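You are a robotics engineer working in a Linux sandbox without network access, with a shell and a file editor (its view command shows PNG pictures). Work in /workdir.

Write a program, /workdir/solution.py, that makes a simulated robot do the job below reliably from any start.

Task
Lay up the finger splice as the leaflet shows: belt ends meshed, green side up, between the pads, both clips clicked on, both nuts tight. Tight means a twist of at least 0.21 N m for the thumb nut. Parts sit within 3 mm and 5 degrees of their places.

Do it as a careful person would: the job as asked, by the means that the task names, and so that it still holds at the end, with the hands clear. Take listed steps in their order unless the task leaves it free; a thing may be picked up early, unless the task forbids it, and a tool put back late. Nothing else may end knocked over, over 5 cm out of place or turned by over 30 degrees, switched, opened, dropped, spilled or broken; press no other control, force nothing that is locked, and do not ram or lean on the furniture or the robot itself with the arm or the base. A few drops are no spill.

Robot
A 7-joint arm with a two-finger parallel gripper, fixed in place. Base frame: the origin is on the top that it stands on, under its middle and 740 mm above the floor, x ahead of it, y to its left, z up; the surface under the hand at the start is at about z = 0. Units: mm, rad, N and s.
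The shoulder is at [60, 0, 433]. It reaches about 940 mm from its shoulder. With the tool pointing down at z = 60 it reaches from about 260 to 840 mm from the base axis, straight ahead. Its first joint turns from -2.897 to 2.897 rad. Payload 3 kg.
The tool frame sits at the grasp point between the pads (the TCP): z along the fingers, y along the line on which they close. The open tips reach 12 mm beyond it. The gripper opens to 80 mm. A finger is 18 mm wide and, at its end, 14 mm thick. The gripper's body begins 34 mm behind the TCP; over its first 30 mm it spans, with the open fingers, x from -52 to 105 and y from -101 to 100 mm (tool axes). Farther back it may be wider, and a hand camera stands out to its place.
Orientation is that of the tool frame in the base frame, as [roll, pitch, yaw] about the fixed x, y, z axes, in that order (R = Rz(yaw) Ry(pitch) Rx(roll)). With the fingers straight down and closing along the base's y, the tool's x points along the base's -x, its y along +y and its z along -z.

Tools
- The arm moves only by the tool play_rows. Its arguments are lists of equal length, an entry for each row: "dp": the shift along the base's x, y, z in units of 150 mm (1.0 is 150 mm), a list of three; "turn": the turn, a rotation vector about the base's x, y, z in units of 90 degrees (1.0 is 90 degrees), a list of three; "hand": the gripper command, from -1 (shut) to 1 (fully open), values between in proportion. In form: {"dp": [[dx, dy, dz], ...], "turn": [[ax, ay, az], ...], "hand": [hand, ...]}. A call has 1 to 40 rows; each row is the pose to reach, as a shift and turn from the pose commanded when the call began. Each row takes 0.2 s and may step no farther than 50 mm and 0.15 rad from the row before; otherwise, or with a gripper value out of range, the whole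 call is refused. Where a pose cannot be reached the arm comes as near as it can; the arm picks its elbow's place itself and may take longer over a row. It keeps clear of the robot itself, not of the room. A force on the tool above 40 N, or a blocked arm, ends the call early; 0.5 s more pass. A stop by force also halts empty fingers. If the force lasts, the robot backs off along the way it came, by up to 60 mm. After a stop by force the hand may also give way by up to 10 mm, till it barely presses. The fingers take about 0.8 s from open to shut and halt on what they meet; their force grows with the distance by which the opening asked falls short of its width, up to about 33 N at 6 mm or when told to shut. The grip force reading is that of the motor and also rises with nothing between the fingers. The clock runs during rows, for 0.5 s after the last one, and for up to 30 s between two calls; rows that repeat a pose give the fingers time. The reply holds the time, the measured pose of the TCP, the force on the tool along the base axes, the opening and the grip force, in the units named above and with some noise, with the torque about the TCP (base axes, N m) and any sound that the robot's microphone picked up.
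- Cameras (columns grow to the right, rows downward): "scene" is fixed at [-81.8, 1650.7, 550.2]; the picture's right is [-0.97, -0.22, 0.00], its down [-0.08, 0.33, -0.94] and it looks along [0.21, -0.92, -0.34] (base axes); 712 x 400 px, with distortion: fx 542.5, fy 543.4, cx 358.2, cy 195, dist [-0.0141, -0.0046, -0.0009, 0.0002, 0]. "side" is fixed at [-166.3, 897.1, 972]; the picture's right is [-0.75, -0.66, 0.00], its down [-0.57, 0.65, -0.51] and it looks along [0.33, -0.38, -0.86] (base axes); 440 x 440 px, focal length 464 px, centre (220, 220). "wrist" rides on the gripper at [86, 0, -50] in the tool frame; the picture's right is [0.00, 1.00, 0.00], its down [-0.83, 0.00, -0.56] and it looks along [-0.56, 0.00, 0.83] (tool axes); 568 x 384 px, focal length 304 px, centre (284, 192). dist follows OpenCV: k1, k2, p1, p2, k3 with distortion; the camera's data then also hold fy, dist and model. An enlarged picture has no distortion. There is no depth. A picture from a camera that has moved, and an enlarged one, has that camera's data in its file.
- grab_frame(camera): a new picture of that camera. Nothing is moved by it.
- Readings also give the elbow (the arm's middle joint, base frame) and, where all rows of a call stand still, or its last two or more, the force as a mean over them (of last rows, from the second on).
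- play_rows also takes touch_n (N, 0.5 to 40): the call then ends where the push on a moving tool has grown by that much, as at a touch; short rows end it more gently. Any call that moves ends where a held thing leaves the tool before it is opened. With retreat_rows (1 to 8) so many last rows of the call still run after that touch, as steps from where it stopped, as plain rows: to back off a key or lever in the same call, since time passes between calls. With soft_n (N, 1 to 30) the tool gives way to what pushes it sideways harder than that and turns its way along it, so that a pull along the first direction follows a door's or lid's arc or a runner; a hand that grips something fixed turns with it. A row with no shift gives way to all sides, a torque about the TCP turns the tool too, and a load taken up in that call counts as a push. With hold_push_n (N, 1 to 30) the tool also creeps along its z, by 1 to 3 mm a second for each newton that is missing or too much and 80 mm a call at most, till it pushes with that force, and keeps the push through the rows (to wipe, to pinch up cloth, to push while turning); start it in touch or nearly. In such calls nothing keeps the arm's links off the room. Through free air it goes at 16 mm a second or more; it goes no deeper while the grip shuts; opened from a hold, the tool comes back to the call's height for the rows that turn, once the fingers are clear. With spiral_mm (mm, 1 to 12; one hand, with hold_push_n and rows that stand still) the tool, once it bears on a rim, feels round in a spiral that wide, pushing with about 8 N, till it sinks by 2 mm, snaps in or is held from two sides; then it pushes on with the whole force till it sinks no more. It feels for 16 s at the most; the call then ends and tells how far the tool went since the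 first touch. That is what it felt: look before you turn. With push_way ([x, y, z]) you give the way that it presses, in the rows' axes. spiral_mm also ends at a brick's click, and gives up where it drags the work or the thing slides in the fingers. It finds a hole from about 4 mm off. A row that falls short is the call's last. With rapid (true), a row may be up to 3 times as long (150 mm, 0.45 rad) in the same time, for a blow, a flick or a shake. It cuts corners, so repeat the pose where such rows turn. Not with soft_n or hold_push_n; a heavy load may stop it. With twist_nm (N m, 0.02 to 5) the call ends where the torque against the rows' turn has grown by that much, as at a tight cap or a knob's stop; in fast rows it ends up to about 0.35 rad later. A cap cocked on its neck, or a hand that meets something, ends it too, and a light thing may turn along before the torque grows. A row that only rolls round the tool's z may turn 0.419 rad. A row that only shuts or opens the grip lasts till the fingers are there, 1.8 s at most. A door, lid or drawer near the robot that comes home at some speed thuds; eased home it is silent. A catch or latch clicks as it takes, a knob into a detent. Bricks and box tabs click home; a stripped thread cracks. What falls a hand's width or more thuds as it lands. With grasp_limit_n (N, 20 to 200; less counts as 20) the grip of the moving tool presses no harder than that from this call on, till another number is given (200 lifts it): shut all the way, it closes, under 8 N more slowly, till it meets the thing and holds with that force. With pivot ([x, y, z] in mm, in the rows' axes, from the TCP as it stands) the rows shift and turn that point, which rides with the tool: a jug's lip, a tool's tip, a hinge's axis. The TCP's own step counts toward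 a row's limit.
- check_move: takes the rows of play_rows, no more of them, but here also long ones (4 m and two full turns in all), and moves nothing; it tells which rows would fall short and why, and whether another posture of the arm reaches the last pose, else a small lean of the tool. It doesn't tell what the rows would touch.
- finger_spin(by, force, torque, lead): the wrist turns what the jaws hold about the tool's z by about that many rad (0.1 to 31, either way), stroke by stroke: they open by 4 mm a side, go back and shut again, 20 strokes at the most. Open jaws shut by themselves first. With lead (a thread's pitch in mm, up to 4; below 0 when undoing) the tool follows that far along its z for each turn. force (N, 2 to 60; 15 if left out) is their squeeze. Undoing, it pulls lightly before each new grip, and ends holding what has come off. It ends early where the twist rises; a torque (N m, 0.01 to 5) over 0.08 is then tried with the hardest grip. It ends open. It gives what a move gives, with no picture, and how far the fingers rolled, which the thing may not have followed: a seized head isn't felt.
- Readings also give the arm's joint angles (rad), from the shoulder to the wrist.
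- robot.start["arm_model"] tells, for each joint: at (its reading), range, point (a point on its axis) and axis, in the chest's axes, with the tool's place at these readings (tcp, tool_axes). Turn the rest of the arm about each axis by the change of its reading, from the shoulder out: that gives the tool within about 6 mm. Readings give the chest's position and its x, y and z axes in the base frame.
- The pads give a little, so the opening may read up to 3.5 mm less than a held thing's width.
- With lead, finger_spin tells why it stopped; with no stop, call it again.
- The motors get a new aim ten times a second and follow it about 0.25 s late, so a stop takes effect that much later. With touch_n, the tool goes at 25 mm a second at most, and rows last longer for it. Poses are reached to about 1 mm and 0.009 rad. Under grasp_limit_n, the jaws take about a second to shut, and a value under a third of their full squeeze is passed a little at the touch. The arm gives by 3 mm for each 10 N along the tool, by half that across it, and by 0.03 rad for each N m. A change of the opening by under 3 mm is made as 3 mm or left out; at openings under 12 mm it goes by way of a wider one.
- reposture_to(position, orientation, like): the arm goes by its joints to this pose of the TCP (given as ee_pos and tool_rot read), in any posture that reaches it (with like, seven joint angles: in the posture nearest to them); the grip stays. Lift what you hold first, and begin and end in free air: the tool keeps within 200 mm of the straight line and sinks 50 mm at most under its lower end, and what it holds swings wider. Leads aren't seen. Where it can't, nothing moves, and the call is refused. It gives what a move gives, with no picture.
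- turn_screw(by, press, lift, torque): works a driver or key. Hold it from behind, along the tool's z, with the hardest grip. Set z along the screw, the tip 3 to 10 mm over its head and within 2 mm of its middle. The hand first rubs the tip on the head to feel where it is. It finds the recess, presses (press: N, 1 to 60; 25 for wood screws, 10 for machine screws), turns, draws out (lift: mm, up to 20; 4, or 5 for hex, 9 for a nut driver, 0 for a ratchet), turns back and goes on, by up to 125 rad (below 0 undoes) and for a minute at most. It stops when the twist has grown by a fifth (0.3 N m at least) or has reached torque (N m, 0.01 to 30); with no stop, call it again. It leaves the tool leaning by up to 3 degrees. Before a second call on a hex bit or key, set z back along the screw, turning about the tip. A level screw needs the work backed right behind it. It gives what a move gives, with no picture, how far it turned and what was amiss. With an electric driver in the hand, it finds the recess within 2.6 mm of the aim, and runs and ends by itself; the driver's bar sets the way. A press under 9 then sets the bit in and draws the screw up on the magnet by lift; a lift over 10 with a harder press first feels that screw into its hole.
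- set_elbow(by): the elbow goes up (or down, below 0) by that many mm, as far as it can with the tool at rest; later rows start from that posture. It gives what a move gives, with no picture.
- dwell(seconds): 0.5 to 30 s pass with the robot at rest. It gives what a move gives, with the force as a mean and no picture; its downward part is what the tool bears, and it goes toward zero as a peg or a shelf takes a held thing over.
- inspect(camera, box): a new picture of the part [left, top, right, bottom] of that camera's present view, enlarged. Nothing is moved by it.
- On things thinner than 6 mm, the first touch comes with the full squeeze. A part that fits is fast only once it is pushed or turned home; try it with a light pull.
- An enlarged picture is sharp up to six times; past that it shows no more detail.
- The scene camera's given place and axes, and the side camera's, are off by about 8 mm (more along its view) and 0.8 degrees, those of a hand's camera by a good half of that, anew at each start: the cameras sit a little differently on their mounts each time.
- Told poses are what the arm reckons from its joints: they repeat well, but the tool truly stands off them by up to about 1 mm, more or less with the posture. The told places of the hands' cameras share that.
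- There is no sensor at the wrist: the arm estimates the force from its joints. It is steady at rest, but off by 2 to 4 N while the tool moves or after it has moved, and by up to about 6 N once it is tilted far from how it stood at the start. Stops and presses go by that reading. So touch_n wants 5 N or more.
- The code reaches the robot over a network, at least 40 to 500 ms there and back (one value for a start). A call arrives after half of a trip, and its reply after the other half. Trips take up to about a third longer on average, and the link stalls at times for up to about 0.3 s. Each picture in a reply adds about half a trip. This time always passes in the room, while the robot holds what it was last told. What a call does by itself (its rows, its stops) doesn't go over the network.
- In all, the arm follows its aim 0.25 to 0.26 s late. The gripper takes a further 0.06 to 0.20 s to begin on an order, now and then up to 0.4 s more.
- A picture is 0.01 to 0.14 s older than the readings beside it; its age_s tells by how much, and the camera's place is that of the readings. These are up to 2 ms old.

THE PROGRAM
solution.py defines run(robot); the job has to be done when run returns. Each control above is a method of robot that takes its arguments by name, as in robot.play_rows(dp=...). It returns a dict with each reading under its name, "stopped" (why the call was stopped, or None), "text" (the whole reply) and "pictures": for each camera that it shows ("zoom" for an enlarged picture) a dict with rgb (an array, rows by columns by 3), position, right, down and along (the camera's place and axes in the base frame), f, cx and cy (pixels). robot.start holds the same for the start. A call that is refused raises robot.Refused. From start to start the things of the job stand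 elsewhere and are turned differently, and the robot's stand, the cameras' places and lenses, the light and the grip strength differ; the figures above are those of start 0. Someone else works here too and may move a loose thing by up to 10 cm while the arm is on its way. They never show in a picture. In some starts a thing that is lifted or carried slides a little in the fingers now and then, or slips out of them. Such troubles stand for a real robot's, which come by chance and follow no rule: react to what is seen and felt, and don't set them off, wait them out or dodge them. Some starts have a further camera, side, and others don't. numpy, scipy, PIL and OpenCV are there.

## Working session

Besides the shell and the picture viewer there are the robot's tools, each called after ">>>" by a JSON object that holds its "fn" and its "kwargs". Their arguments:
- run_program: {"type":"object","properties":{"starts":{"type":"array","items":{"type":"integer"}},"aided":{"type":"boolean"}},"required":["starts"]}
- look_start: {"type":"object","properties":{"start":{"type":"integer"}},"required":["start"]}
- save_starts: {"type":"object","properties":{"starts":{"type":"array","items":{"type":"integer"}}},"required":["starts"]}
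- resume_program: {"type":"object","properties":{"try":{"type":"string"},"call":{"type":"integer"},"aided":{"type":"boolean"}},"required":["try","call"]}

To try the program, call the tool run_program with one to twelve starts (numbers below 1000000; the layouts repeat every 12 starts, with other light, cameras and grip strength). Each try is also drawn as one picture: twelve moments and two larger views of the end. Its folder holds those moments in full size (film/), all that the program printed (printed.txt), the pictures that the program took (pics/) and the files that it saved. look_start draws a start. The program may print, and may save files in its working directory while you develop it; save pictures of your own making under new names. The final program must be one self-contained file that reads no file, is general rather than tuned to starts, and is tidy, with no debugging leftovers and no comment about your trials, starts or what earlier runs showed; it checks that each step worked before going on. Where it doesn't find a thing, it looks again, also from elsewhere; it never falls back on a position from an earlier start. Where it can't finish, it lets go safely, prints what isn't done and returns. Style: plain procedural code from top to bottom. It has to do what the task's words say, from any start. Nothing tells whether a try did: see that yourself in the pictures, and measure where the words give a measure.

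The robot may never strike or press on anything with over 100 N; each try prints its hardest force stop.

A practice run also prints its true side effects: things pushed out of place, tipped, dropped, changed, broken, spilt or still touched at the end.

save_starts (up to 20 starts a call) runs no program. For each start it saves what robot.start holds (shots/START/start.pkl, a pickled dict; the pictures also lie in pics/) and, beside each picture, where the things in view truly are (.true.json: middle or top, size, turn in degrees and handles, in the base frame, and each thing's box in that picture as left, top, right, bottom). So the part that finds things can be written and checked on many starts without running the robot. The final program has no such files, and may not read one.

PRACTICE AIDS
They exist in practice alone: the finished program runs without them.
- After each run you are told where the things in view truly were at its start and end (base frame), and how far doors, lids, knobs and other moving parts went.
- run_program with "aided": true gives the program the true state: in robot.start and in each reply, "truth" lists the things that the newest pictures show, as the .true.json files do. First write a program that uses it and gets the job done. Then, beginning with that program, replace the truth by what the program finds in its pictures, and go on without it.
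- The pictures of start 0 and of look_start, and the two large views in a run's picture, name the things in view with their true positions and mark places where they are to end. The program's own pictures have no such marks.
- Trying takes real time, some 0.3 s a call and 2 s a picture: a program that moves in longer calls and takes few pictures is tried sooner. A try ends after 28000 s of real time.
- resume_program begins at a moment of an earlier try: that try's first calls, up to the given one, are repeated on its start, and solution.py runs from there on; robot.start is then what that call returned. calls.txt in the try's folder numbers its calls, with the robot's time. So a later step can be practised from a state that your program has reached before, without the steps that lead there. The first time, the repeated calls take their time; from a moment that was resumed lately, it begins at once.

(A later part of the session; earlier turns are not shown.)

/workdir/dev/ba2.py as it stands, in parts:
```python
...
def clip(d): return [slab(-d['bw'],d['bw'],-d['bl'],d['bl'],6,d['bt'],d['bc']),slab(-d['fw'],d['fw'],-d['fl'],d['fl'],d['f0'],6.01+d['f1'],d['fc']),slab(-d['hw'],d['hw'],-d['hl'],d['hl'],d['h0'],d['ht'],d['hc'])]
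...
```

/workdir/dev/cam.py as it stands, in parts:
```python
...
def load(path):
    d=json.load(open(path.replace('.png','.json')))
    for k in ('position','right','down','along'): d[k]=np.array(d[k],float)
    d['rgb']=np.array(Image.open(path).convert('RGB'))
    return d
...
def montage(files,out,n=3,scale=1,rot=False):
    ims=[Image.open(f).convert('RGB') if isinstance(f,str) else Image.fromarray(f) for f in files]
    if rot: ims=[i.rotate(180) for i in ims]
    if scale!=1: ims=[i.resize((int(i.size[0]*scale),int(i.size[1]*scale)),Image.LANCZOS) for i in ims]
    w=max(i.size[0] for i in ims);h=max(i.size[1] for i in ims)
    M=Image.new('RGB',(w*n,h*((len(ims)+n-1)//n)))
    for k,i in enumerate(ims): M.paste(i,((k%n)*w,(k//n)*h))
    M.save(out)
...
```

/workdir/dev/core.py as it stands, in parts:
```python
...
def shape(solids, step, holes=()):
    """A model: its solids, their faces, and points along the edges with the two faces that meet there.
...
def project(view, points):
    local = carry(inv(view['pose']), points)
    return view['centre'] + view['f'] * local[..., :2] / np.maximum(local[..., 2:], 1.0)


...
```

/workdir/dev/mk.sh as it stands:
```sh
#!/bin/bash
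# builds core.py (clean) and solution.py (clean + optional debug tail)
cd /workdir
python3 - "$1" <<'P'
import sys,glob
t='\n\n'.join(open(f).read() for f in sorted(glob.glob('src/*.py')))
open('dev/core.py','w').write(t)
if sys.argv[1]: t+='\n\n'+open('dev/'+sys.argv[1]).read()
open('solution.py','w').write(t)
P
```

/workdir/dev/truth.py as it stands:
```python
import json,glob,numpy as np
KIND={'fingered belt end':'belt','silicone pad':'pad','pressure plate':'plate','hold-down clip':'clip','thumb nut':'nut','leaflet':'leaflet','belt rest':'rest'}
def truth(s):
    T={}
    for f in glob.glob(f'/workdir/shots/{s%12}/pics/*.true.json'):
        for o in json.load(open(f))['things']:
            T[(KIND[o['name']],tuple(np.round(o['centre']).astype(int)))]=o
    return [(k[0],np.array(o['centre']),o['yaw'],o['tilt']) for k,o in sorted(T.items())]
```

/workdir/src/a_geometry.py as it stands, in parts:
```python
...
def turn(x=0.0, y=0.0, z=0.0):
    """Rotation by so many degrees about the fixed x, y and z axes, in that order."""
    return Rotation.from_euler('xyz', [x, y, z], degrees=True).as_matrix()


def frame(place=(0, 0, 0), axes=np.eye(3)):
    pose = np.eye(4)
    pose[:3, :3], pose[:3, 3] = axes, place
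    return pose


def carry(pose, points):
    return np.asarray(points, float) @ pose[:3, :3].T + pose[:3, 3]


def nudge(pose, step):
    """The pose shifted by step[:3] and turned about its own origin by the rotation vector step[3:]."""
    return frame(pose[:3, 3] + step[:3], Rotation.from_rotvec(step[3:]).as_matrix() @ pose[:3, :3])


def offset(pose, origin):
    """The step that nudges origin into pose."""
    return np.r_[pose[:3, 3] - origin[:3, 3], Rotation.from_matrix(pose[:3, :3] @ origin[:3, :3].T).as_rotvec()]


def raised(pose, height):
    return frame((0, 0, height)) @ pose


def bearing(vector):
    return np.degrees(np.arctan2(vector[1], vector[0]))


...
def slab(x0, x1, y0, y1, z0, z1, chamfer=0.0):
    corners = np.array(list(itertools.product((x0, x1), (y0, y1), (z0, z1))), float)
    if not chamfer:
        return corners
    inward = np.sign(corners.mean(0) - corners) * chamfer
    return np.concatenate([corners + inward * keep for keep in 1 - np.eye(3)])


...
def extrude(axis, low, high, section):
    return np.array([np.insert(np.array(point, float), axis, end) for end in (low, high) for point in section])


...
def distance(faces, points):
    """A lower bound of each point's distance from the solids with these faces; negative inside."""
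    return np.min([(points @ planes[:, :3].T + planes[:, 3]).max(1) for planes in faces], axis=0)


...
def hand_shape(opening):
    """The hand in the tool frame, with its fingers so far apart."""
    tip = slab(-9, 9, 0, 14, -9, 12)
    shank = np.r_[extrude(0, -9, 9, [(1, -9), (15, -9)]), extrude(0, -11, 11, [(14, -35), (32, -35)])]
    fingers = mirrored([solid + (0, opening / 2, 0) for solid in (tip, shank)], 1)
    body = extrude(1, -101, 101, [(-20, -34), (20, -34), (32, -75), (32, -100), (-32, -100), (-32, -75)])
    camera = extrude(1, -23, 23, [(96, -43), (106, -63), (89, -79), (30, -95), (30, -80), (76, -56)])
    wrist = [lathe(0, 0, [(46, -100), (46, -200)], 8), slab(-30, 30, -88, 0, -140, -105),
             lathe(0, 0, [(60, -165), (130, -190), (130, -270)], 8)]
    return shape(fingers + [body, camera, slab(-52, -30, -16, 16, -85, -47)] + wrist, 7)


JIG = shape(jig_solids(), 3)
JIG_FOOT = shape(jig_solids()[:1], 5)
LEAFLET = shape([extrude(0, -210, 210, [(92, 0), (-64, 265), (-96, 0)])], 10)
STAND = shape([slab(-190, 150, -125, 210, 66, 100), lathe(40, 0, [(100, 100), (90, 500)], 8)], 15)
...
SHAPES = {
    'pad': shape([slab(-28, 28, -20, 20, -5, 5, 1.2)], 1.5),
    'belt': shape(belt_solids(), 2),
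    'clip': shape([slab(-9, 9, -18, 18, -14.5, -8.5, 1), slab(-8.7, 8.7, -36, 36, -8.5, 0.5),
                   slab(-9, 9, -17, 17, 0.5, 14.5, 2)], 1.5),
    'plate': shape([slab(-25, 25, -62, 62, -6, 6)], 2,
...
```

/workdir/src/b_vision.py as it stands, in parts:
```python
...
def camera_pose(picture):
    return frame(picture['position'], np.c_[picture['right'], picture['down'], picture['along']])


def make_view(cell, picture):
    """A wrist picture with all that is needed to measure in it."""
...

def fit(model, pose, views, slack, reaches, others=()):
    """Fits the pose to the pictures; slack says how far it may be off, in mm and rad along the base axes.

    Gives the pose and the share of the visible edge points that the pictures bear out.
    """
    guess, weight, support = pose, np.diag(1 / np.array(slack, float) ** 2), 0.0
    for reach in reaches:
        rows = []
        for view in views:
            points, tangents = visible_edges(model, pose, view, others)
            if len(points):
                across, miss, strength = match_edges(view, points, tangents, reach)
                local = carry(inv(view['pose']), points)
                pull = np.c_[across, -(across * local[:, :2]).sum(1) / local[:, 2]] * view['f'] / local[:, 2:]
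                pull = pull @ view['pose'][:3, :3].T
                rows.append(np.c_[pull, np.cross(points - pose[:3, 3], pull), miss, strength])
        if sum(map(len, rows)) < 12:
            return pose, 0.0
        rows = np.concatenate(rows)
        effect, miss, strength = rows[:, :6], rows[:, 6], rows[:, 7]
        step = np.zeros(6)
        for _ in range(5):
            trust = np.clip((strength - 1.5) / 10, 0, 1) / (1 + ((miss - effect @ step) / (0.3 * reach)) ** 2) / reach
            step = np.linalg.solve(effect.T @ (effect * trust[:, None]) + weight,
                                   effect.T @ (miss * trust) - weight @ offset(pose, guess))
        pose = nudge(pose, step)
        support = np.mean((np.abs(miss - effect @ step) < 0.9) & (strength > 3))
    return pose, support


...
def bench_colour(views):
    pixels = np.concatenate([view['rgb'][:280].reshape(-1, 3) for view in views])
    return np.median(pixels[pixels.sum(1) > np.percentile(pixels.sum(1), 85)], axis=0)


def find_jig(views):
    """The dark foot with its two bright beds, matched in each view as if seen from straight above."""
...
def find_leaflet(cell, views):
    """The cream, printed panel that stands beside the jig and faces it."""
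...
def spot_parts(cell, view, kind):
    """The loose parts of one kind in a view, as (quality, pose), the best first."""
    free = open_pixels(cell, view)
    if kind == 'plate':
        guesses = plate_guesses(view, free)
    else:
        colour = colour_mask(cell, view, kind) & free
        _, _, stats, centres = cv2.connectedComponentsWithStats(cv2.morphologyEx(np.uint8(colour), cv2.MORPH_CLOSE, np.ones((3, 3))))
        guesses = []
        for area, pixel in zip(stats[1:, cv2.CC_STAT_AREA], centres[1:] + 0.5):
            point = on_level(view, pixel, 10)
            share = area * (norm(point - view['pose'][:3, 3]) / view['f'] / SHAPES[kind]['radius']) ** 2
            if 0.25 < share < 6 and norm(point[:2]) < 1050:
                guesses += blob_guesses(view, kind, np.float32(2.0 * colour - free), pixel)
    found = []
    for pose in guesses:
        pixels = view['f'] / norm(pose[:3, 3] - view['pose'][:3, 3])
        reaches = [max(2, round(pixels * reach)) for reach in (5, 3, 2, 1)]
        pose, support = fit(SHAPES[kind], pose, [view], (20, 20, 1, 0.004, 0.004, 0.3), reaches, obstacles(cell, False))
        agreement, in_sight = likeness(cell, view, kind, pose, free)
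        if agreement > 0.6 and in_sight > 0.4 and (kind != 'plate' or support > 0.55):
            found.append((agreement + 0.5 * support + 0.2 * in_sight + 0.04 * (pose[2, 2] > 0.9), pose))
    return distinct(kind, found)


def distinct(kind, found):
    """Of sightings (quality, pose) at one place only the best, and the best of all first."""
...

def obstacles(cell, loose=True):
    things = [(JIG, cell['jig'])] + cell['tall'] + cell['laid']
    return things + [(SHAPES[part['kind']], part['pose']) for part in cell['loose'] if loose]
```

```bash
cd /workdir; python3 - <<'E'
p='src/b_vision.py';t=open(p).read()
t=t.replace('''def fit(model, pose, views, slack, reaches, others=()):
    """Fits the pose to the pictures; slack says how far it may be off, in mm and rad along the base axes.
''','''def fit(model, pose, views, slack, reaches, others=(), axes=np.eye(3)):
    """Fits the pose to the pictures; slack says how far it may be off, in mm and rad along the given axes.
''').replace("    guess, weight, support = pose, np.diag(1 / np.array(slack, float) ** 2), 0.0\n",
"    scaled = np.kron(np.eye(2), axes) / np.array(slack, float)\n    guess, weight, support = pose, scaled @ scaled.T, 0.0\n")
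t=t.replace('''def obstacles(cell, loose=True):
    things = [(JIG, cell['jig'])] + cell['tall'] + cell['laid']
    return things + [(SHAPES[part['kind']], part['pose']) for part in cell['loose'] if loose]
''','''def fixtures(cell):
    """All that stays where it is, as (model, pose)."""
    return [(JIG, cell['jig'])] + cell['tall'] + cell['laid']
''').replace("obstacles(cell, False)","fixtures(cell)")
open(p,'w').write(t)
p='src/a_geometry.py';t=open(p).read()
t=t.replace("tip = slab(-9, 9, 0, 14, -9, 12)","tip = slab(-9, 9, 0, 14, -3, 12)").replace("extrude(0, -9, 9, [(1, -9), (15, -9)]), extrude(0, -11, 11, [(14, -35), (32, -35)])","extrude(0, -9, 9, [(6, -3), (15, -3)]), extrude(0, -11, 11, [(14, -35), (33, -35)])")
open(p,'w').write(t)
E
cat > src/c_arm.py <<'E'
# ---------------------------------------------------------------- the arm

SHOULDER = np.array([60.0, 0.0, 433.0])
DOWN = np.diag([-1.0, 1.0, -1.0])
YAW_LIMITS = (-125, 235)


def heading(yaw, pitch=0.0):
    """Tool axes with the camera looking towards yaw; a positive pitch leans the fingers that way too."""
    return turn(y=-pitch, z=yaw) @ DOWN


def backed(tool, length):
    return tool @ frame((0, 0, -length))


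def polar(tool):
    """A tool pose as the arm feels it: radius, azimuth, height, two leans and the wrist's yaw."""
    flat = tool[:2, 3] - SHOULDER[:2]
    axes = turn(z=-bearing(flat)) @ tool[:3, :3] @ DOWN
    tilt = np.arccos(np.clip(axes[2, 2], -1, 1))
    lean = np.cross((0, 0, 1), axes[:, 2]) / np.sinc(tilt / np.pi)
    yaw = bearing(Rotation.from_rotvec(-lean).apply(axes[:, 0]))
    return np.array([norm(flat), bearing(flat), tool[2, 3], lean[0], lean[1], (yaw - YAW_LIMITS[0]) % 360 + YAW_LIMITS[0]])


def from_polar(values):
    radius, azimuth, height, lean_x, lean_y, yaw = values
    axes = Rotation.from_rotvec((lean_x, lean_y, 0)).as_matrix() @ heading(yaw)
    return frame(SHOULDER * (1, 1, 0), turn(z=azimuth)) @ frame((radius, 0, height), axes)


def strain(tool):
    """How awkward a tool pose is for the arm; infinite where the wrist is plainly out of reach."""
    local = carry(inv(backed(tool, 207)), SHOULDER)
    stretch = np.hypot(local[2], norm(local[:2]) - 88)
    if not 235 < stretch < 719:
        return np.inf
    return max(0, stretch - 700) / 6 + max(0, 290 - stretch) / 20 + max(0, abs(polar(tool)[5] - 45) - 115) / 30


def note(cell, reply):
    cell['tool'] = frame(reply['ee_pos'], Rotation.from_euler('xyz', reply['tool_rot']).as_matrix())
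    cell['opening'], cell['reply'] = reply['grip_width'], reply
    return reply


def spaced(keys, length, angle=0.13):
    """Poses on straight lines through the keys, in steps no greater than this."""
    poses = []
    for start, end in zip(keys, keys[1:]):
        step = offset(end, start)
        count = max(1, int(np.ceil(max(norm(step[:3]) / length, norm(step[3:]) / angle))))
        poses += [nudge(start, step * (k + 1) / count) for k in range(count)]
    return poses


def as_rows(cell, poses):
    steps = np.array([offset(pose, cell['aim']) for pose in poses])
    for before, step in zip(steps, steps[1:]):
        if norm(step[3:] - before[3:]) > np.pi:
            step[3:] *= 1 - 2 * np.pi / norm(step[3:])
    return dict(dp=(steps[:, :3] / 150).tolist(), turn=(steps[:, 3:] / (np.pi / 2)).tolist(), hand=[cell['hand']] * len(poses))


def move(cell, keys, length=40.0, **options):
    """Moves the tool through these poses, so many mm to a row. Tells whether it went all the way unstopped."""
    poses = spaced([cell['aim']] + keys + keys[-1:], length)
    while poses:
        batch, poses = poses[:24], poses[24:]
        reply = note(cell, cell['robot'].play_rows(**as_rows(cell, batch), **options))
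        error = offset(cell['tool'], batch[-1])
        arrived = not reply['stopped'] and norm(error[:3]) < 6 and norm(error[3:]) < 0.06
        cell['aim'] = batch[-1] if arrived else cell['tool']
        if not arrived:
            return False
    return True


def set_opening(cell, opening):
    """The opening that the fingers take from the next move on."""
    cell['hand'] = float(np.clip(opening / 40 - 1, -1, 1))


def work_fingers(cell, opening):
    set_opening(cell, opening)
    note(cell, cell['robot'].play_rows(**as_rows(cell, [cell['aim']] * 5)))


def in_reach(cell, keys):
    return 'fall short' not in cell['robot'].check_move(**as_rows(cell, keys))['text']


def reposture(cell, tool):
    """Goes to a pose in free air by the joints, which also brings the elbow back on top."""
    _, azimuth, _, _, _, yaw = polar(tool)
    like = [np.radians(azimuth), 0.0, 0.0, 2.1, 0.0, 1.2, -np.radians(yaw)]
    reply = note(cell, cell['robot'].reposture_to(
        position=tool[:3, 3].tolist(), orientation=Rotation.from_matrix(tool[:3, :3]).as_euler('xyz').tolist(), like=like))
    cell['aim'] = cell['tool'] if reply['stopped'] else tool


def look(cell):
    return make_view(cell, cell['robot'].grab_frame(camera='wrist')['pictures']['wrist'])


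# ---------------------------------------------------------------- keeping clear

def gap(one, other):
    """About how far apart two things (model, pose) are, up to 30 mm."""
    least = 30.0
    for (model, pose), (solid, place) in ((one, other), (other, one)):
        points = carry(inv(place) @ pose, model['points'])
        for corners, planes in zip(solid['solids'], solid['faces']):
            near = points[((points > corners.min(0) - least) & (points < corners.max(0) + least)).all(1)]
            if len(near):
                least = min(least, distance([planes], near).min())
    return least


def is_clear(thing, things, margin):
    """Whether a thing keeps this far from the bench and the others; from the tall ones it keeps farther."""
    model, pose = thing
    if carry(pose, model['corners'])[:, 2].min() < min(margin, 1.0):
        return False
    for other, place in things:
        apart = norm(carry(pose, model['middle']) - carry(place, other['middle'])) - model['radius'] - other['radius']
        if apart < 30 and gap(thing, (other, place)) < (12 if other is STAND or other is LEAFLET else margin):
            return False
    return True


def surroundings(cell, but=None):
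    """All that the hand has to keep clear of, as (model, pose)."""
    return fixtures(cell) + [(SHAPES[part['kind']], part['pose']) for part in cell['loose'] if part is not but]


def route(start, goal, height):
    """Key poses of a way that rises to this height, swings round the shoulder and sinks to the goal."""
    first, last = polar(start), polar(goal)
    swing = np.abs(last - first)[[1, 5]].max()
    for end in (first, last):
        end[2] = max(end[2], height)
        end[0] = max(end[0], 300) if swing > 15 else end[0]
    count = 1 + int(max(swing / 20, norm(start[:3, 3] - goal[:3, 3]) / 120))
    return [from_polar(first + (last - first) * k / count) for k in range(count + 1)] + [goal]


def travel(cell, goal):
    """Takes the hand, with what it holds, to the goal by the lowest way that is clear."""
    things = surroundings(cell)
    moving = [(hand_shape(round(cell['opening'])), np.eye(4))]
    moving += [(SHAPES[cell['held']['kind']], cell['held']['pose'])] if cell['held'] else []
    for height in (0, 80, 100, 120, 150, 200, 260, 330):
        keys = route(cell['aim'], goal, height)
        if all(is_clear((model, tool @ pose), things, 8) for tool in keys[:1] + spaced(keys[:-1], 20, 0.2) for model, pose in moving):
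            return move(cell, keys)
    return False
E
cat > src/d_survey.py <<'E'
# ---------------------------------------------------------------- getting to know the cell

def high_view(cell, azimuth, radius=270, pitch=-17):
    """A picture from high up, looking out along an azimuth, with the fingers shut out of the way."""
    set_opening(cell, 0)
    if cell['tool'][2, 3] < 400:
        top = polar(cell['aim'])
        top[0], top[2] = np.clip(top[0], 300, 650), 420
        move(cell, [raised(cell['aim'], 30), from_polar(top)])
    camera = SHOULDER * (1, 1, 0) + turn(z=azimuth) @ (radius, 0, 670)
    axes = heading(azimuth, pitch)
    reposture(cell, frame(camera - axes @ cell['told_mount'][:3, 3], axes))
    return look(cell)


def aimed_at(cell, target, yaw, pitch, away):
    """The tool pose that has the target in the middle of the picture, so far away."""
    axes = heading(yaw, pitch)
    return frame(target - axes @ carry(cell['told_mount'], (0, 0, away)), axes)


def solve_mount(cell, sightings):
    """How the camera truly sits on the hand, and where the jig stands, from the jig's pose in several views."""
    def unpack(values):
        return nudge(np.eye(4), values[:6]), nudge(cell['jig'], np.r_[values[6:9], 0, 0, values[9]])

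    def misfit(values):
        mount, jig = unpack(values)
        errors = [offset(told @ mount @ seen, jig) / (np.repeat([1, 0.004], 3) * (0.3 + norm(seen[:3, 3]) / 1000))
                  for told, seen in sightings]
        return np.r_[np.ravel(errors), values[:6] / (4, 4, 8, 0.01, 0.01, 0.01), jig[2, 3] / 0.7]

    cell['mount'], cell['jig'] = unpack(least_squares(misfit, np.zeros(10), x_scale='jac').x)


def sight_jig(cell, view, reaches):
    slack = (10, 10, 10, 0.02, 0.02, 0.02)
    pose, _ = fit(JIG_FOOT, cell['jig'], [view], slack, reaches, cell['tall'])
    pose, support = fit(JIG, pose, [view], slack, (3, 2, 2), cell['tall'])
    return [(view['told'], inv(view['pose']) @ pose)] if support > 0.45 else []


def calibrate(cell):
    """Views the jig from several sides and distances, to correct the told place of the camera."""
    sightings = []
    for x, y, yaw, pitch, away in ((0, 0, 0, -30, 420), (0, 30, 90, -10, 300), (-40, 0, 150, 10, 260), (60, 0, 90, -25, 170),
                                   (0, -30, -80, -30, 330), (-50, 0, -90, 5, 170), (0, 0, 0, 0, 200)):
        tool = aimed_at(cell, carry(cell['jig'], (x, y, 25)), bearing(cell['jig'][:, 0]) + yaw, pitch, away)
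        if strain(tool) < 2 and is_clear((hand_shape(0), tool), fixtures(cell), 15) and travel(cell, tool):
            view = look(cell)
            sightings += sight_jig(cell, view, (10, 6, 4) if len(sightings) < 2 else (6, 4))
            solve_mount(cell, sightings)
            cell['views'] += [view] if away > 250 else []
    if len(sightings) < 3:
        raise RuntimeError('the jig could not be measured')
    for view in cell['views']:
        view['pose'] = view['told'] @ cell['mount']


def list_parts(cell, kind, views):
    """Replaces what is known of the loose parts of one kind by what these views show."""
    found = distinct(kind, [sighting for view in views for sighting in spot_parts(cell, view, kind)])
    cell['loose'] = [part for part in cell['loose'] if part['kind'] != kind]
    cell['loose'] += [dict(kind=kind, pose=pose) for _, pose in found[:cell['wanted'].count(kind)]]


def survey(cell):
    """Finds the jig, the leaflet and the loose parts, and calibrates the camera."""
    side = 1 if cell['tool'][1, 3] > 0 else -1
    cell['views'] = [high_view(cell, side * azimuth) for azimuth in (64, 21, -22, -65)]
    jig = find_jig(cell['views'])
    if jig is None:
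        cell['views'] += [high_view(cell, side * azimuth, 330, -27) for azimuth in (-100, -45, 0, 45, 100)]
        jig = find_jig(cell['views'])
    if jig is None:
        raise RuntimeError('the jig was not found')
    cell['jig'], cell['white'] = jig, bench_colour(cell['views'])
    leaflet = find_leaflet(cell, cell['views'])
    cell['tall'] += [] if leaflet is None else [(LEAFLET, leaflet)]
    calibrate(cell)
    if leaflet is not None:
        cell['tall'][-1] = LEAFLET, fit(LEAFLET, leaflet, cell['views'], (10, 10, 1, 0.002, 0.002, 0.05), (6, 4, 3))[0]
        if carry(inv(cell['jig']), leaflet[:3, 3])[1] > 0:
            cell['jig'] = cell['jig'] @ frame(axes=turn(z=180))
    for kind in SHAPES:
        list_parts(cell, kind, cell['views'])
E
cat > dev/tail_cal.py <<'E'
import pickle, time
np.set_printoptions(precision=2, suppress=True, linewidth=200)
class Rec:
    def __init__(self, robot):
        self.robot, self.start, self.Refused, self.log = robot, robot.start, robot.Refused, []
    def __getattr__(self, name):
        def call(**kw):
            r = getattr(self.robot, name)(**kw)
            self.log.append((name, kw, r))
            return r
        return call
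def new_cell(robot):
    cell = dict(robot=robot, hand=1.0, mount=np.eye(4), held=None, loose=[], laid=[], tall=[(STAND, np.eye(4))], wanted=['pad','belt','belt','clip','clip','pad','plate','nut','nut'])
    note(cell, robot.start)
    cell['aim'] = cell['tool']
    cell['told_mount'] = inv(cell['tool']) @ camera_pose(robot.start['pictures']['wrist'])
    return cell
def run(robot):
    robot = Rec(robot)
    cell = new_cell(robot)
    try:
        survey(cell)
        print(offset(cell['mount'], np.eye(4)) * [1,1,1,57.3,57.3,57.3], cell['jig'][:3,3], bearing(cell['jig'][:,0]))
        for o in (80, 40):
            work_fingers(cell, o); look(cell)
        print(robot.log[-2][2]['elbow'], robot.log[-2][2]['joint angles'])
        r = robot.set_elbow(by=200); print(r['text'])
    finally:
        pickle.dump((robot.start, robot.log, {k: v for k, v in cell.items() if k not in ('robot', 'views')}), open('log.pkl', 'wb'))
E
dev/mk.sh tail_cal.py; python3 -c "
import pickle;s=pickle.load(open('shots/1/start.pkl','rb'));print(s['tool_rot'],s['ee_pos'],s['pictures']['wrist']['right'],s['pictures']['wrist']['position'])"
```

```text
[3.142, 0.0, 3.14] [517.1, 1.9, 359.4] [2.8e-03 1.0e+00 8.0e-04] [431.4   3.7 408.3]
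```

>>> {"fn": "run_program", "kwargs": {"starts": [1,6]}}

```text
start 1: the program ran to its end; ended at 60 s after 30 calls; force stops 0; side effects: none; picture: runs/010_start1/film.png
truly, at the start (base frame, mm): fingered belt end middle [616.0, 545.0, 17.0], turned -102.0 degrees; silicone pad middle [287.0, 198.0, 5.0], turned -92.0 degrees; fingered belt end middle [688.0, 529.0, 17.0], turned -102.0 degrees; silicone pad middle [319.0, 9.0, 5.0], turned -107.0 degrees; pressure plate middle [568.0, 98.0, 6.0], turned 14.0 degrees; hold-down clip middle [726.0, 391.0, 9.0], turned 33.0 degrees; thumb nut middle [459.0, -42.0, 9.0], turned -121.0 degrees; hold-down clip middle [726.0, 276.0, 9.0], turned -24.0 degrees; thumb nut middle [415.0, -87.0, 9.0], turned -151.0 degrees; leaflet middle [739.0, -7.0, 133.0], turned -136.0 degrees
truly, at the end (base frame, mm): fingered belt end middle [616.0, 545.0, 17.0], turned -102.0 degrees; silicone pad middle [287.0, 198.0, 5.0], turned -92.0 degrees; fingered belt end middle [688.0, 529.0, 17.0], turned -102.0 degrees; silicone pad middle [319.0, 9.0, 5.0], turned -107.0 degrees; pressure plate middle [568.0, 98.0, 6.0], turned 14.0 degrees; hold-down clip middle [726.0, 391.0, 9.0], turned 33.0 degrees; thumb nut middle [459.0, -42.0, 9.0], turned -121.0 degrees; hold-down clip middle [726.0, 276.0, 9.0], turned -24.0 degrees; thumb nut middle [415.0, -87.0, 9.0], turned -151.0 degrees; leaflet middle [739.0, -7.0, 133.0], turned -136.0 degrees; belt rest middle [654.0, 546.0, 7.0], turned -102.0 degrees
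[ -1.86   1.63 -11.72   0.01  -0.04   0.03] [481.01 228.4   -0.47] 44.92556685147144
[267.9, -2.0, 685.0] [-0.23, 0.463, 0.581, 2.475, -0.757, 0.367, 0.239]
time: 60.4
ee_pos: [463.1, 207.8, 141.0]
tool_rot: [-3.14, 0.0, -2.358]
ft_force: [-0.6, -0.8, -0.7]
ft_torque: [-0.06, 0.0, -0.05]
grip_width: 40.0
grasp_force: 0.1
joint angles: [-0.117, 0.429, 0.482, 2.487, -0.641, 0.33, 0.159]
elbow: [261.0, 15.0, 690.0]
out of reach, approached as far as the arm can: row 1
chest position: [-0.2, 0.0, 433.0]
chest axes: [[1.0, 0.0, 0.0], [0.0, 1.0, 0.0], [0.0, 0.0, 1.0]]

start 6: the program ran to its end; ended at 54 s after 27 calls; force stops 0; side effects: none; picture: runs/010_start6/film.png
truly, at the start (base frame, mm): fingered belt end middle [598.0, 355.0, 17.0], turned -154.0 degrees; silicone pad middle [191.0, 23.0, 5.0], turned -119.0 degrees; fingered belt end middle [630.0, 288.0, 17.0], turned -154.0 degrees; silicone pad middle [143.0, -133.0, 5.0], turned 68.0 degrees; pressure plate middle [464.0, -50.0, 6.0], turned 30.0 degrees; hold-down clip middle [576.0, 98.0, 14.0], turned -158.0 degrees; thumb nut middle [244.0, -213.0, 9.0], turned -133.0 degrees; hold-down clip middle [680.0, 125.0, 9.0], turned 108.0 degrees; thumb nut middle [98.0, -221.0, 9.0], turned 137.0 degrees; leaflet middle [612.0, -234.0, 133.0], turned -135.0 degrees
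truly, at the end (base frame, mm): fingered belt end middle [598.0, 355.0, 17.0], turned -154.0 degrees; silicone pad middle [191.0, 23.0, 5.0], turned -119.0 degrees; fingered belt end middle [630.0, 288.0, 17.0], turned -154.0 degrees; silicone pad middle [143.0, -133.0, 5.0], turned 68.0 degrees; pressure plate middle [464.0, -50.0, 6.0], turned 30.0 degrees; hold-down clip middle [576.0, 98.0, 14.0], turned -158.0 degrees; thumb nut middle [244.0, -213.0, 9.0], turned -133.0 degrees; hold-down clip middle [680.0, 125.0, 9.0], turned 108.0 degrees; thumb nut middle [98.0, -221.0, 9.0], turned 137.0 degrees; leaflet middle [612.0, -234.0, 133.0], turned -135.0 degrees; belt rest middle [622.0, 325.0, 7.0], turned -154.0 degrees
[-1.2  -0.63 -0.57 -0.02  0.01  0.49] [412.08  84.61  -0.27] 44.939873399457966
[154.0, 166.9, 697.1] [1.408, 0.44, -0.915, 2.751, 1.272, 0.36, -1.494]
time: 54.2
ee_pos: [392.5, 65.6, 140.2]
tool_rot: [-3.138, 0.0, -2.358]
ft_force: [-1.2, 1.2, 0.6]
ft_torque: [-0.08, -0.14, -0.08]
grip_width: 40.0
grasp_force: 0.0
joint angles: [0.665, 0.234, -0.297, 2.836, 0.674, 0.103, -1.077]
elbow: [192.8, 73.8, 721.9]
out of reach, approached as far as the arm can: row 1
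chest position: [0.2, 0.0, 433.0]
chest axes: [[1.0, 0.0, 0.0], [0.0, 1.0, 0.0], [0.0, 0.0, 1.0]]
```

```bash
cd /workdir; python3 - <<'E'
import sys,glob,pickle,time; sys.path.insert(0,'/workdir/dev')
from core import *
import cam
ims=[]
for s in (1,6):
    st,log,cell=pickle.load(open(f'runs/010_start{s}/log.pkl','rb'))
    print([(n[:4],r['stopped']) for n,k,r in log if r['stopped']], [round(r['time']) for n,k,r in log if 'time' in r])
    P=[r['pictures']['wrist'] for n,k,r in log if n=='grab_frame']
    for p,op in ((P[-2],80),):
        cell['opening']=op; v=make_view(cell,p)
        im=cv2.resize(p['rgb'][240:],None,fx=3,fy=3,interpolation=cv2.INTER_CUBIC)
        for so in hand_shape(op)['solids'][:4]:
            for u in (project(v,carry(v['tool'],shape([so],1)['points']))-[0,240])*3: cv2.circle(im,(int(u[0]),int(u[1])),1,(255,0,0),-1)
        ims.append(im)
    V=[make_view(cell,p) for p in P[4:-2]]
    for v in V:
        pose,sup=fit(JIG,cell['jig'],[v],(3,3,3,.01,.01,.01),(3,2,2),cell['tall']); print(s,np.round(offset(pose,cell['jig'])*[1,1,1,1e3,1e3,1e3],2),round(sup,2))
cam.montage(ims,'pics/m.png',1)
E
```

```text
[] [1, 4, 6, 8, 10, 17, 18, 22, 26, 30, 36, 37, 39, 44, 57, 59, 60]
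1 [-0.05  0.07 -0.04  1.9  -7.11  0.59] 0.74
1 [ 0.11 -0.16 -0.34 -0.92  1.99 -0.6 ] 0.85
1 [ 0.12  0.32 -0.02 -3.06  1.36 -0.1 ] 0.89
1 [-0.36 -0.11 -0.13 -3.57  1.86  0.26] 0.89
1 [ 0.33 -0.01 -0.21 -1.1   1.7  -0.14] 0.89
1 [-0.11 -0.01  0.02 -1.21  2.9   0.08] 0.86
1 [ 0.08 -0.09  0.03 -3.7   1.82  0.07] 0.68
[] [1, 3, 6, 8, 10, 15, 19, 23, 26, 32, 33, 37, 50, 52, 54]
6 [-0.1   0.2   0.27  4.64  0.02 -0.25] 0.72
6 [-0.05  0.16 -0.52  3.41 -0.86 -0.12] 0.81
6 [ 0.14 -0.13 -0.07  1.69 -2.68 -0.11] 0.82
6 [-0.19  0.15 -0.18  1.61 -2.02  0.31] 0.84
6 [0.12 0.13 0.14 3.73 1.96 0.48] 0.86
6 [ 0.08 -0.4   0.08  1.97  0.66 -0.53] 0.65
```

View /workdir/pics/m.png

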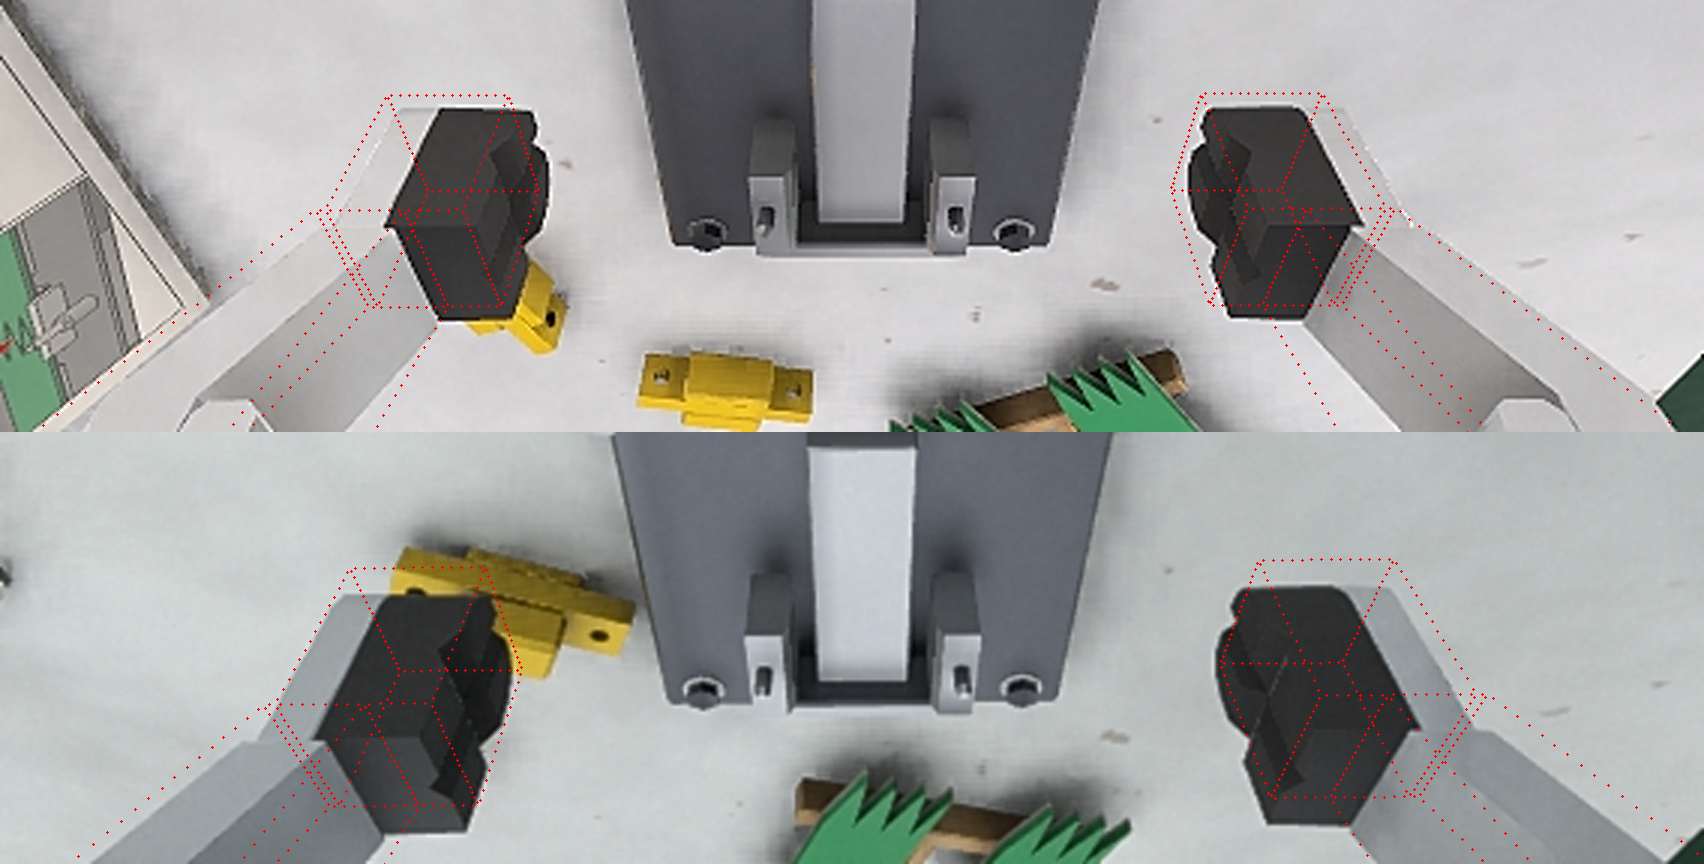

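```bash
cd /workdir; cat > dev/t_cal.py <<'E'
import sys,glob,pickle,time; sys.path.insert(0,'/workdir/dev')
from core import *
np.set_printoptions(precision=2,suppress=True,linewidth=200)
for s in (1,6):
    st,log,cell=pickle.load(open(f'runs/010_start{s}/log.pkl','rb'))
    P=[r['pictures']['wrist'] for n,k,r in log if n=='grab_frame']
    cell['opening']=0
    V=[make_view(cell,p) for p in P[4:-2]]
    print('told mount',cell['told_mount'][:3,3],np.degrees(Rotation.from_matrix(cell['told_mount'][:3,:3]).as_euler('xyz')),'true',(cell['told_mount']@cell['mount'])[:3,3],P[0]['f'],P[0]['cx'],P[0]['cy'])
    S=[]
    for v in V:
        pose,sup=fit(JIG,cell['jig'],[v],(3,3,3,.03,.03,.03),(3,2,2,2),cell['tall']);S.append((v['told'],inv(v['pose'])@pose))
        o=offset(pose,cell['jig']);R=v['pose'][:3,:3]
        print('  in camera axes',R.T@o[:3],R.T@o[3:]*1e3,'in base',o[3:]*1e3)
    def misfit(values):
        mount,jig=nudge(np.eye(4), values[:6]), nudge(cell['jig'], values[6:])
        return np.ravel([offset(t@mount@x,jig)/np.r_[.4,.4,.4,.002,.002,.0007] for t,x in S])
    r=least_squares(misfit,np.zeros(12),x_scale='jac');C=inv(r.jac.T@r.jac);u=np.r_[1,1,1,1e3,1e3,1e3,1,1,1,1e3,1e3,1e3]
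    print(r.x*u,'\n',np.sqrt(np.diag(C))*u,np.sqrt(np.mean(r.fun**2)))
E
python3 dev/t_cal.py
```

```text
told mount [ 85.7    1.64 -48.9 ] [-34.24   0.07  90.07] true [ 90.95  -0.22 -59.5 ] 303.7 284.0 192.0
  in camera axes [ 0.03  0.14 -0.62] [-12.45  -5.78  -0.91] in base [  4.64 -12.93   0.53]
  in camera axes [ 0.03 -0.32  0.23] [-0.72  1.71  1.4 ] in base [-1.    2.01 -0.58]
  in camera axes [-0.28 -0.16 -0.14] [-2.15  1.75  1.93] in base [-3.07  1.4  -0.15]
  in camera axes [0.31 0.16 0.15] [1.26 3.95 0.34] in base [-3.69  1.89  0.29]
  in camera axes [0.18 0.26 0.24] [ 0.8 -1.9  0. ] in base [-1.1   1.74 -0.15]
  in camera axes [-0.08 -0.05 -0.07] [ 1.3  -2.24 -1.88] in base [-1.16  2.99  0.06]
  in camera axes [-0.12 -0.01 -0.03] [ 4.42 -0.97 -0.81] in base [-4.01  2.25  0.12]
[ -2.09   1.93 -11.43   1.46   0.16  -0.82  -0.01   0.01  -0.23  -1.47   0.14   1.6 ] 
 [0.29 0.38 0.54 0.73 0.99 2.12 0.16 0.16 0.59 0.77 0.77 2.19] 1.2430745489096222
told mount [ 84.8   -0.71 -49.77] [-34.2    0.02  89.99] true [ 85.64  -1.91 -49.89] 303.7 284.0 192.0
  in camera axes [ 0.27  0.18 -0.64] [-6.43  4.72  0.15] in base [ 7.88 -1.21  0.18]
  in camera axes [-0.08 -0.08  0.54] [-1.98 -2.85 -1.12] in base [ 3.56 -0.77 -0.15]
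  in camera axes [ 0.16 -0.12 -0.03] [ 3.08 -0.86 -0.55] in base [ 1.73 -2.74 -0.18]
  in camera axes [0.03 0.21 0.23] [-0.19 -2.65 -0.75] in base [ 2.05 -1.83  0.3 ]
  in camera axes [ 0.18  0.02 -0.13] [ 4.39  2.02 -0.36] in base [4.17 2.42 0.51]
  in camera axes [-0.34 -0.15 -0.19] [-0.86  1.35  1.46] in base [ 1.99  0.75 -0.45]
[-1.24 -0.99 -0.15 -1.14  0.29  8.08 -0.01  0.03 -0.44  3.85 -0.58  0.41] 
 [0.33 0.4  0.65 0.81 1.04 2.43 0.19 0.18 0.69 0.89 0.85 2.49] 0.7160359412499049
```

```bash
cd /workdir; python3 - <<'E'
import sys,glob,pickle,time; sys.path.insert(0,'/workdir/dev')
from core import *
np.set_printoptions(precision=2,suppress=True,linewidth=200)
for s in (1,6):
    st,log,cell=pickle.load(open(f'runs/010_start{s}/log.pkl','rb'))
    print('start',cell['told_mount'][:3,3])
    c={}
    for n,k,r in log:
        if 'ee_pos' in r: note(c,r)
        if n=='grab_frame':
            m=inv(c['tool'])@camera_pose(r['pictures']['wrist']);print('  ',m[:3,3],Rotation.from_matrix(m[:3,:3]).as_euler('xyz',degrees=True))
E
```

```text
start [ 85.7    1.64 -48.9 ]
   [ 83.77   0.71 -49.84] [-34.25   0.02  90.1 ]
   [ 84.87   1.71 -49.63] [-34.24   0.    90.06]
   [ 86.27   1.82 -48.88] [-34.25   0.    90.12]
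   [ 86.92   1.12 -49.04] [-34.14   0.05  90.17]
   [ 84.18   1.08 -50.16] [-34.19   0.09  90.09]
   [ 84.92  -1.49 -49.42] [-34.25   0.02  90.13]
   [ 86.81  -1.88 -49.45] [-34.11  -0.02  90.03]
   [ 84.42  -1.45 -49.92] [-34.21  -0.02  90.03]
   [ 86.05   1.77 -48.62] [-34.19   0.04  90.08]
   [ 87.1    1.56 -49.28] [-34.16   0.06  90.12]
   [ 84.29   1.21 -49.1 ] [-34.19   0.03  90.11]
   [ 84.36   1.28 -49.1 ] [-34.2    0.02  90.13]
   [ 84.36   1.28 -49.  ] [-34.2    0.02  90.13]
start [ 84.8   -0.71 -49.77]
   [ 84.66   1.06 -49.87] [-34.19  -0.03  90.01]
   [ 84.42  -0.17 -49.98] [-34.22   0.12  90.02]
   [ 85.14  -1.4  -49.75] [-34.26   0.12  90.04]
   [ 86.15  -2.25 -49.8 ] [-34.22   0.06  90.  ]
   [ 85.4   -1.61 -49.92] [-34.27   0.03  89.98]
   [ 87.62  -0.38 -49.17] [-34.25   0.    89.97]
   [ 87.61   1.26 -50.03] [-34.22  -0.02  89.98]
   [ 87.28  -0.2  -48.78] [-34.29  -0.    90.01]
   [ 84.26   0.07 -50.59] [-34.23   0.03  89.99]
   [ 85.84  -1.46 -49.6 ] [-34.23   0.07  90.05]
   [ 85.84  -1.4  -49.6 ] [-34.23  -0.03  89.96]
   [ 85.84  -1.4  -49.6 ] [-34.22  -0.03  89.96]
```

```bash
cd /workdir; python3 - <<'E'
import sys,glob,pickle,time; sys.path.insert(0,'/workdir/dev')
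from core import *
np.set_printoptions(precision=2,suppress=True,linewidth=200)
M=frame((86,0,-50),turn(-34.2,0,90))
for s in (1,6):
    st,log,cell=pickle.load(open(f'runs/010_start{s}/log.pkl','rb'))
    c={};note(c,st);u=np.r_[1,1,1,1e3,1e3,1e3]
    print('start',offset(camera_pose(st['pictures']['wrist']),c['tool']@M)*u)
    for n,k,r in log:
        if 'ee_pos' in r: note(c,r)
        if n=='grab_frame':
            print('  ',offset(camera_pose(r['pictures']['wrist']),c['tool']@M)*u,c['tool'][:3,3],round(polar(c['tool'])[5]),c['reply']['chest position'])
E
cat start0/pics/000_wrist.json; cat runs/010_start1/pics/$(ls runs/010_start1/pics | grep json | tail -1)
```

```text
start [ 0.3   1.64 -1.1   1.15 -0.73 -1.2 ]
   [ 0.27  2.18 -0.81  0.68 -0.57 -1.83] [208.9 303.  598.2] 0 [-0.2, 0.0, 433.0]
   [ 0.29  1.95 -0.68  0.04 -0.79 -1.08] [376.  119.2 597.7] 0 [-0.2, 0.0, 433.0]
   [ 0.14  1.92 -0.98 -0.87 -0.57 -2.02] [ 372.6 -128.6  598.1] 0 [-0.2, 0.0, 433.0]
   [ 0.53  1.53 -0.65  1.03  0.5  -3.06] [ 200.6 -306.9  598. ] 1 [-0.2, 0.0, 433.0]
   [ 0.41  1.93 -0.77  0.37  0.52 -2.17] [498.1 242.6 345.3] 16 [-0.2, 0.0, 433.0]
   [ 0.37  1.74 -0.76  0.64  0.48 -2.27] [487.5 216.6 235.9] 108 [-0.2, 0.0, 433.0]
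   [ 0.18  2.   -0.68  0.61 -1.47 -0.55] [537.5 225.2 177.7] 170 [-0.2, 0.0, 433.0]
   [ 0.03  2.01 -0.74  0.59 -0.28 -0.36] [503.2 293.2 112.2] 102 [-0.2, 0.0, 433.0]
   [ 0.41  1.87 -1.17 -0.04  0.17 -1.58] [521.7 191.3 269.3] -57 [-0.2, 0.0, 433.0]
   [ 0.36  1.84 -0.81  1.34 -0.4  -1.94] [431.9 204.1 114.8] -74 [-0.2, 0.0, 433.0]
   [ 0.36  2.07 -0.9   0.23  0.39 -1.92] [462.9 208.  141. ] 18 [-0.2, 0.0, 433.0]
   [ 0.26  2.07 -0.9   0.24  0.28 -2.25] [463. 208. 141.] 18 [-0.2, 0.0, 433.0]
   [ 0.26  2.07 -1.    0.24  0.28 -2.21] [463. 208. 141.] 18 [-0.2, 0.0, 433.0]
start [ 1.2  -0.71 -0.23  0.39 -0.06  0.14]
   [ 1.49 -0.66 -0.51 -0.04  0.62 -0.01] [ 208.  -302.3  597.6] 0 [0.2, 0.0, 433.0]
   [ 1.35 -0.7  -0.48  1.6  -0.95 -0.92] [ 374.7 -120.   597.1] 0 [0.2, 0.0, 433.0]
   [ 1.22 -1.02 -0.48  2.02 -0.34 -1.18] [371.5 127.4 597.4] 0 [0.2, 0.0, 433.0]
   [ 1.95 -1.14 -0.15  0.75  0.78 -0.25] [201.  305.3 597.3] 0 [0.2, 0.0, 433.0]
   [ 1.49 -0.79 -0.37  1.3  -0.4  -0.01] [423.9  97.8 357.7] 31 [0.2, 0.0, 433.0]
   [ 1.5  -0.95 -0.53  0.46  0.65  0.45] [423.1  70.3 234.9] 124 [0.2, 0.0, 433.0]
   [ 1.86 -0.82 -0.24  0.25  0.34  0.32] [469.1  78.7 176.8] 184 [0.2, 0.0, 433.0]
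   [ 1.32 -1.06 -0.57  1.22  1.1  -0.09] [434.6 146.8 112.4] 113 [0.2, 0.0, 433.0]
   [ 1.51 -0.98 -0.37  0.15 -0.68 -0.14] [453.6  49.9 268.6] -42 [0.2, 0.0, 433.0]
   [ 1.15 -0.93 -0.4   1.15  0.5  -0.88] [392.4  65.7 140.1] 34 [0.2, 0.0, 433.0]
   [ 1.1  -0.88 -0.4  -0.05 -0.69  0.67] [392.4  65.7 140. ] 34 [0.2, 0.0, 433.0]
   [ 1.1  -0.88 -0.4  -0.02 -0.61  0.69] [392.4  65.7 140. ] 34 [0.2, 0.0, 433.0]
{"position": [184.4, 324.4, 337.5], "right": [-0.0032, 1.0, -0.0016], "down": [0.8274, 0.0035, 0.5615], "along": [0.5615, 0.0004, -0.8274], "f": 303.7, "cx": 284.0, "cy": 192.0, "age_s": 0.021}{"position": [402.4, 149.3, 190.0], "right": [-0.7057, 0.7085, -0.0012], "down": [0.5856, 0.5842, 0.5621], "along": [0.399, 0.3959, -0.8271], "f": 303.7, "cx": 284.0, "cy": 192.0, "age_s": 0.045}
```

```bash
cd /workdir; cat > dev/t_cal.py <<'E'
import sys,glob,pickle,time; sys.path.insert(0,'/workdir/dev')
from core import *
from truth import truth
np.set_printoptions(precision=2,suppress=True,linewidth=200)
M=frame((86,0,-50),turn(-34.2,0,90))
for s in (1,6):
    st,log,cell=pickle.load(open(f'runs/010_start{s}/log.pkl','rb'))
    c={};T=[];P=[]
    for n,k,r in log:
        if 'ee_pos' in r: note(c,r)
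        if n=='grab_frame': T.append(c['tool']@M);P.append(r['pictures']['wrist'])
    cell['opening']=0
    V=[make_view(cell,p) for p in P[4:-2]];T=T[4:-2]
    X=[]
    for v in V:
        pose,sup=fit(JIG,cell['jig'],[v],(3,3,3,.03,.03,.03),(3,2,2,2),cell['tall']);X.append(inv(v['pose'])@pose)
    for name,told in (('cam',[v['told'] for v in V]),('tool',T)):
        def misfit(values):
            mount,jig=nudge(np.eye(4), values[:6]), nudge(cell['jig'], values[6:])
            return np.ravel([offset(t@mount@x,jig)/np.r_[.4,.4,.4,.004,.004,.0007] for t,x in zip(told[1:],X[1:])])
        r=least_squares(misfit,np.zeros(12),x_scale='jac');u=np.r_[1,1,1,1e3,1e3,1e3,1,1,1,1e3,1e3,1e3]
        print(name,r.x*u,np.sqrt(np.mean(r.fun.reshape(-1,6)**2,0))*[.4,.4,.4,4,4,.7])
    V=[make_view(cell,p) for p in P[:9]]
    for kind in ('pad','nut'):
        for q,p in distinct(kind,[x for v in V for x in spot_parts(cell,v,kind)]):
            c=min((norm(c[:2]-p[:2,3]),tuple(c)) for k,c,y,t in truth(s) if k==kind)[1];print(kind,p[:3,3]-c,end=' ')
    print()
E
python3 dev/t_cal.py
```

```text
cam [ -1.74   1.02 -11.1   -0.71  -1.34   1.87   0.02  -0.04  -0.83  -2.28   2.03  -1.44] [0.12 0.17 0.12 1.13 0.44 0.29]
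tool [ -1.53   1.26 -11.39  -0.44  -2.71   4.65  -0.31  -2.05   0.38  -2.92   2.14  -3.  ] [0.1  0.09 0.21 1.25 0.47 0.58]
pad [ 0.34  1.95 -0.2 ] pad [ 0.5   2.78 -0.29] nut [ 0.61  2.28 -0.18] nut [-0.06  1.8  -0.05] 
cam [-1.46 -1.16 -0.32 -1.86  1.33  7.47  0.03 -0.04 -0.41  3.07 -0.05  1.31] [0.09 0.24 0.23 1.1  0.73 0.21]
tool [-1.26 -0.91 -1.17 -2.37  1.1   7.98 -1.36  0.75  0.84  2.52 -0.34  0.84] [0.11 0.25 0.2  1.21 0.88 0.44]
pad [ 1.53 -0.29 -0.7 ] pad [ 2.16  0.46 -0.17] nut [ 2.71  1.34 -0.06] nut [ 1.12  0.75 -0.07] 
```

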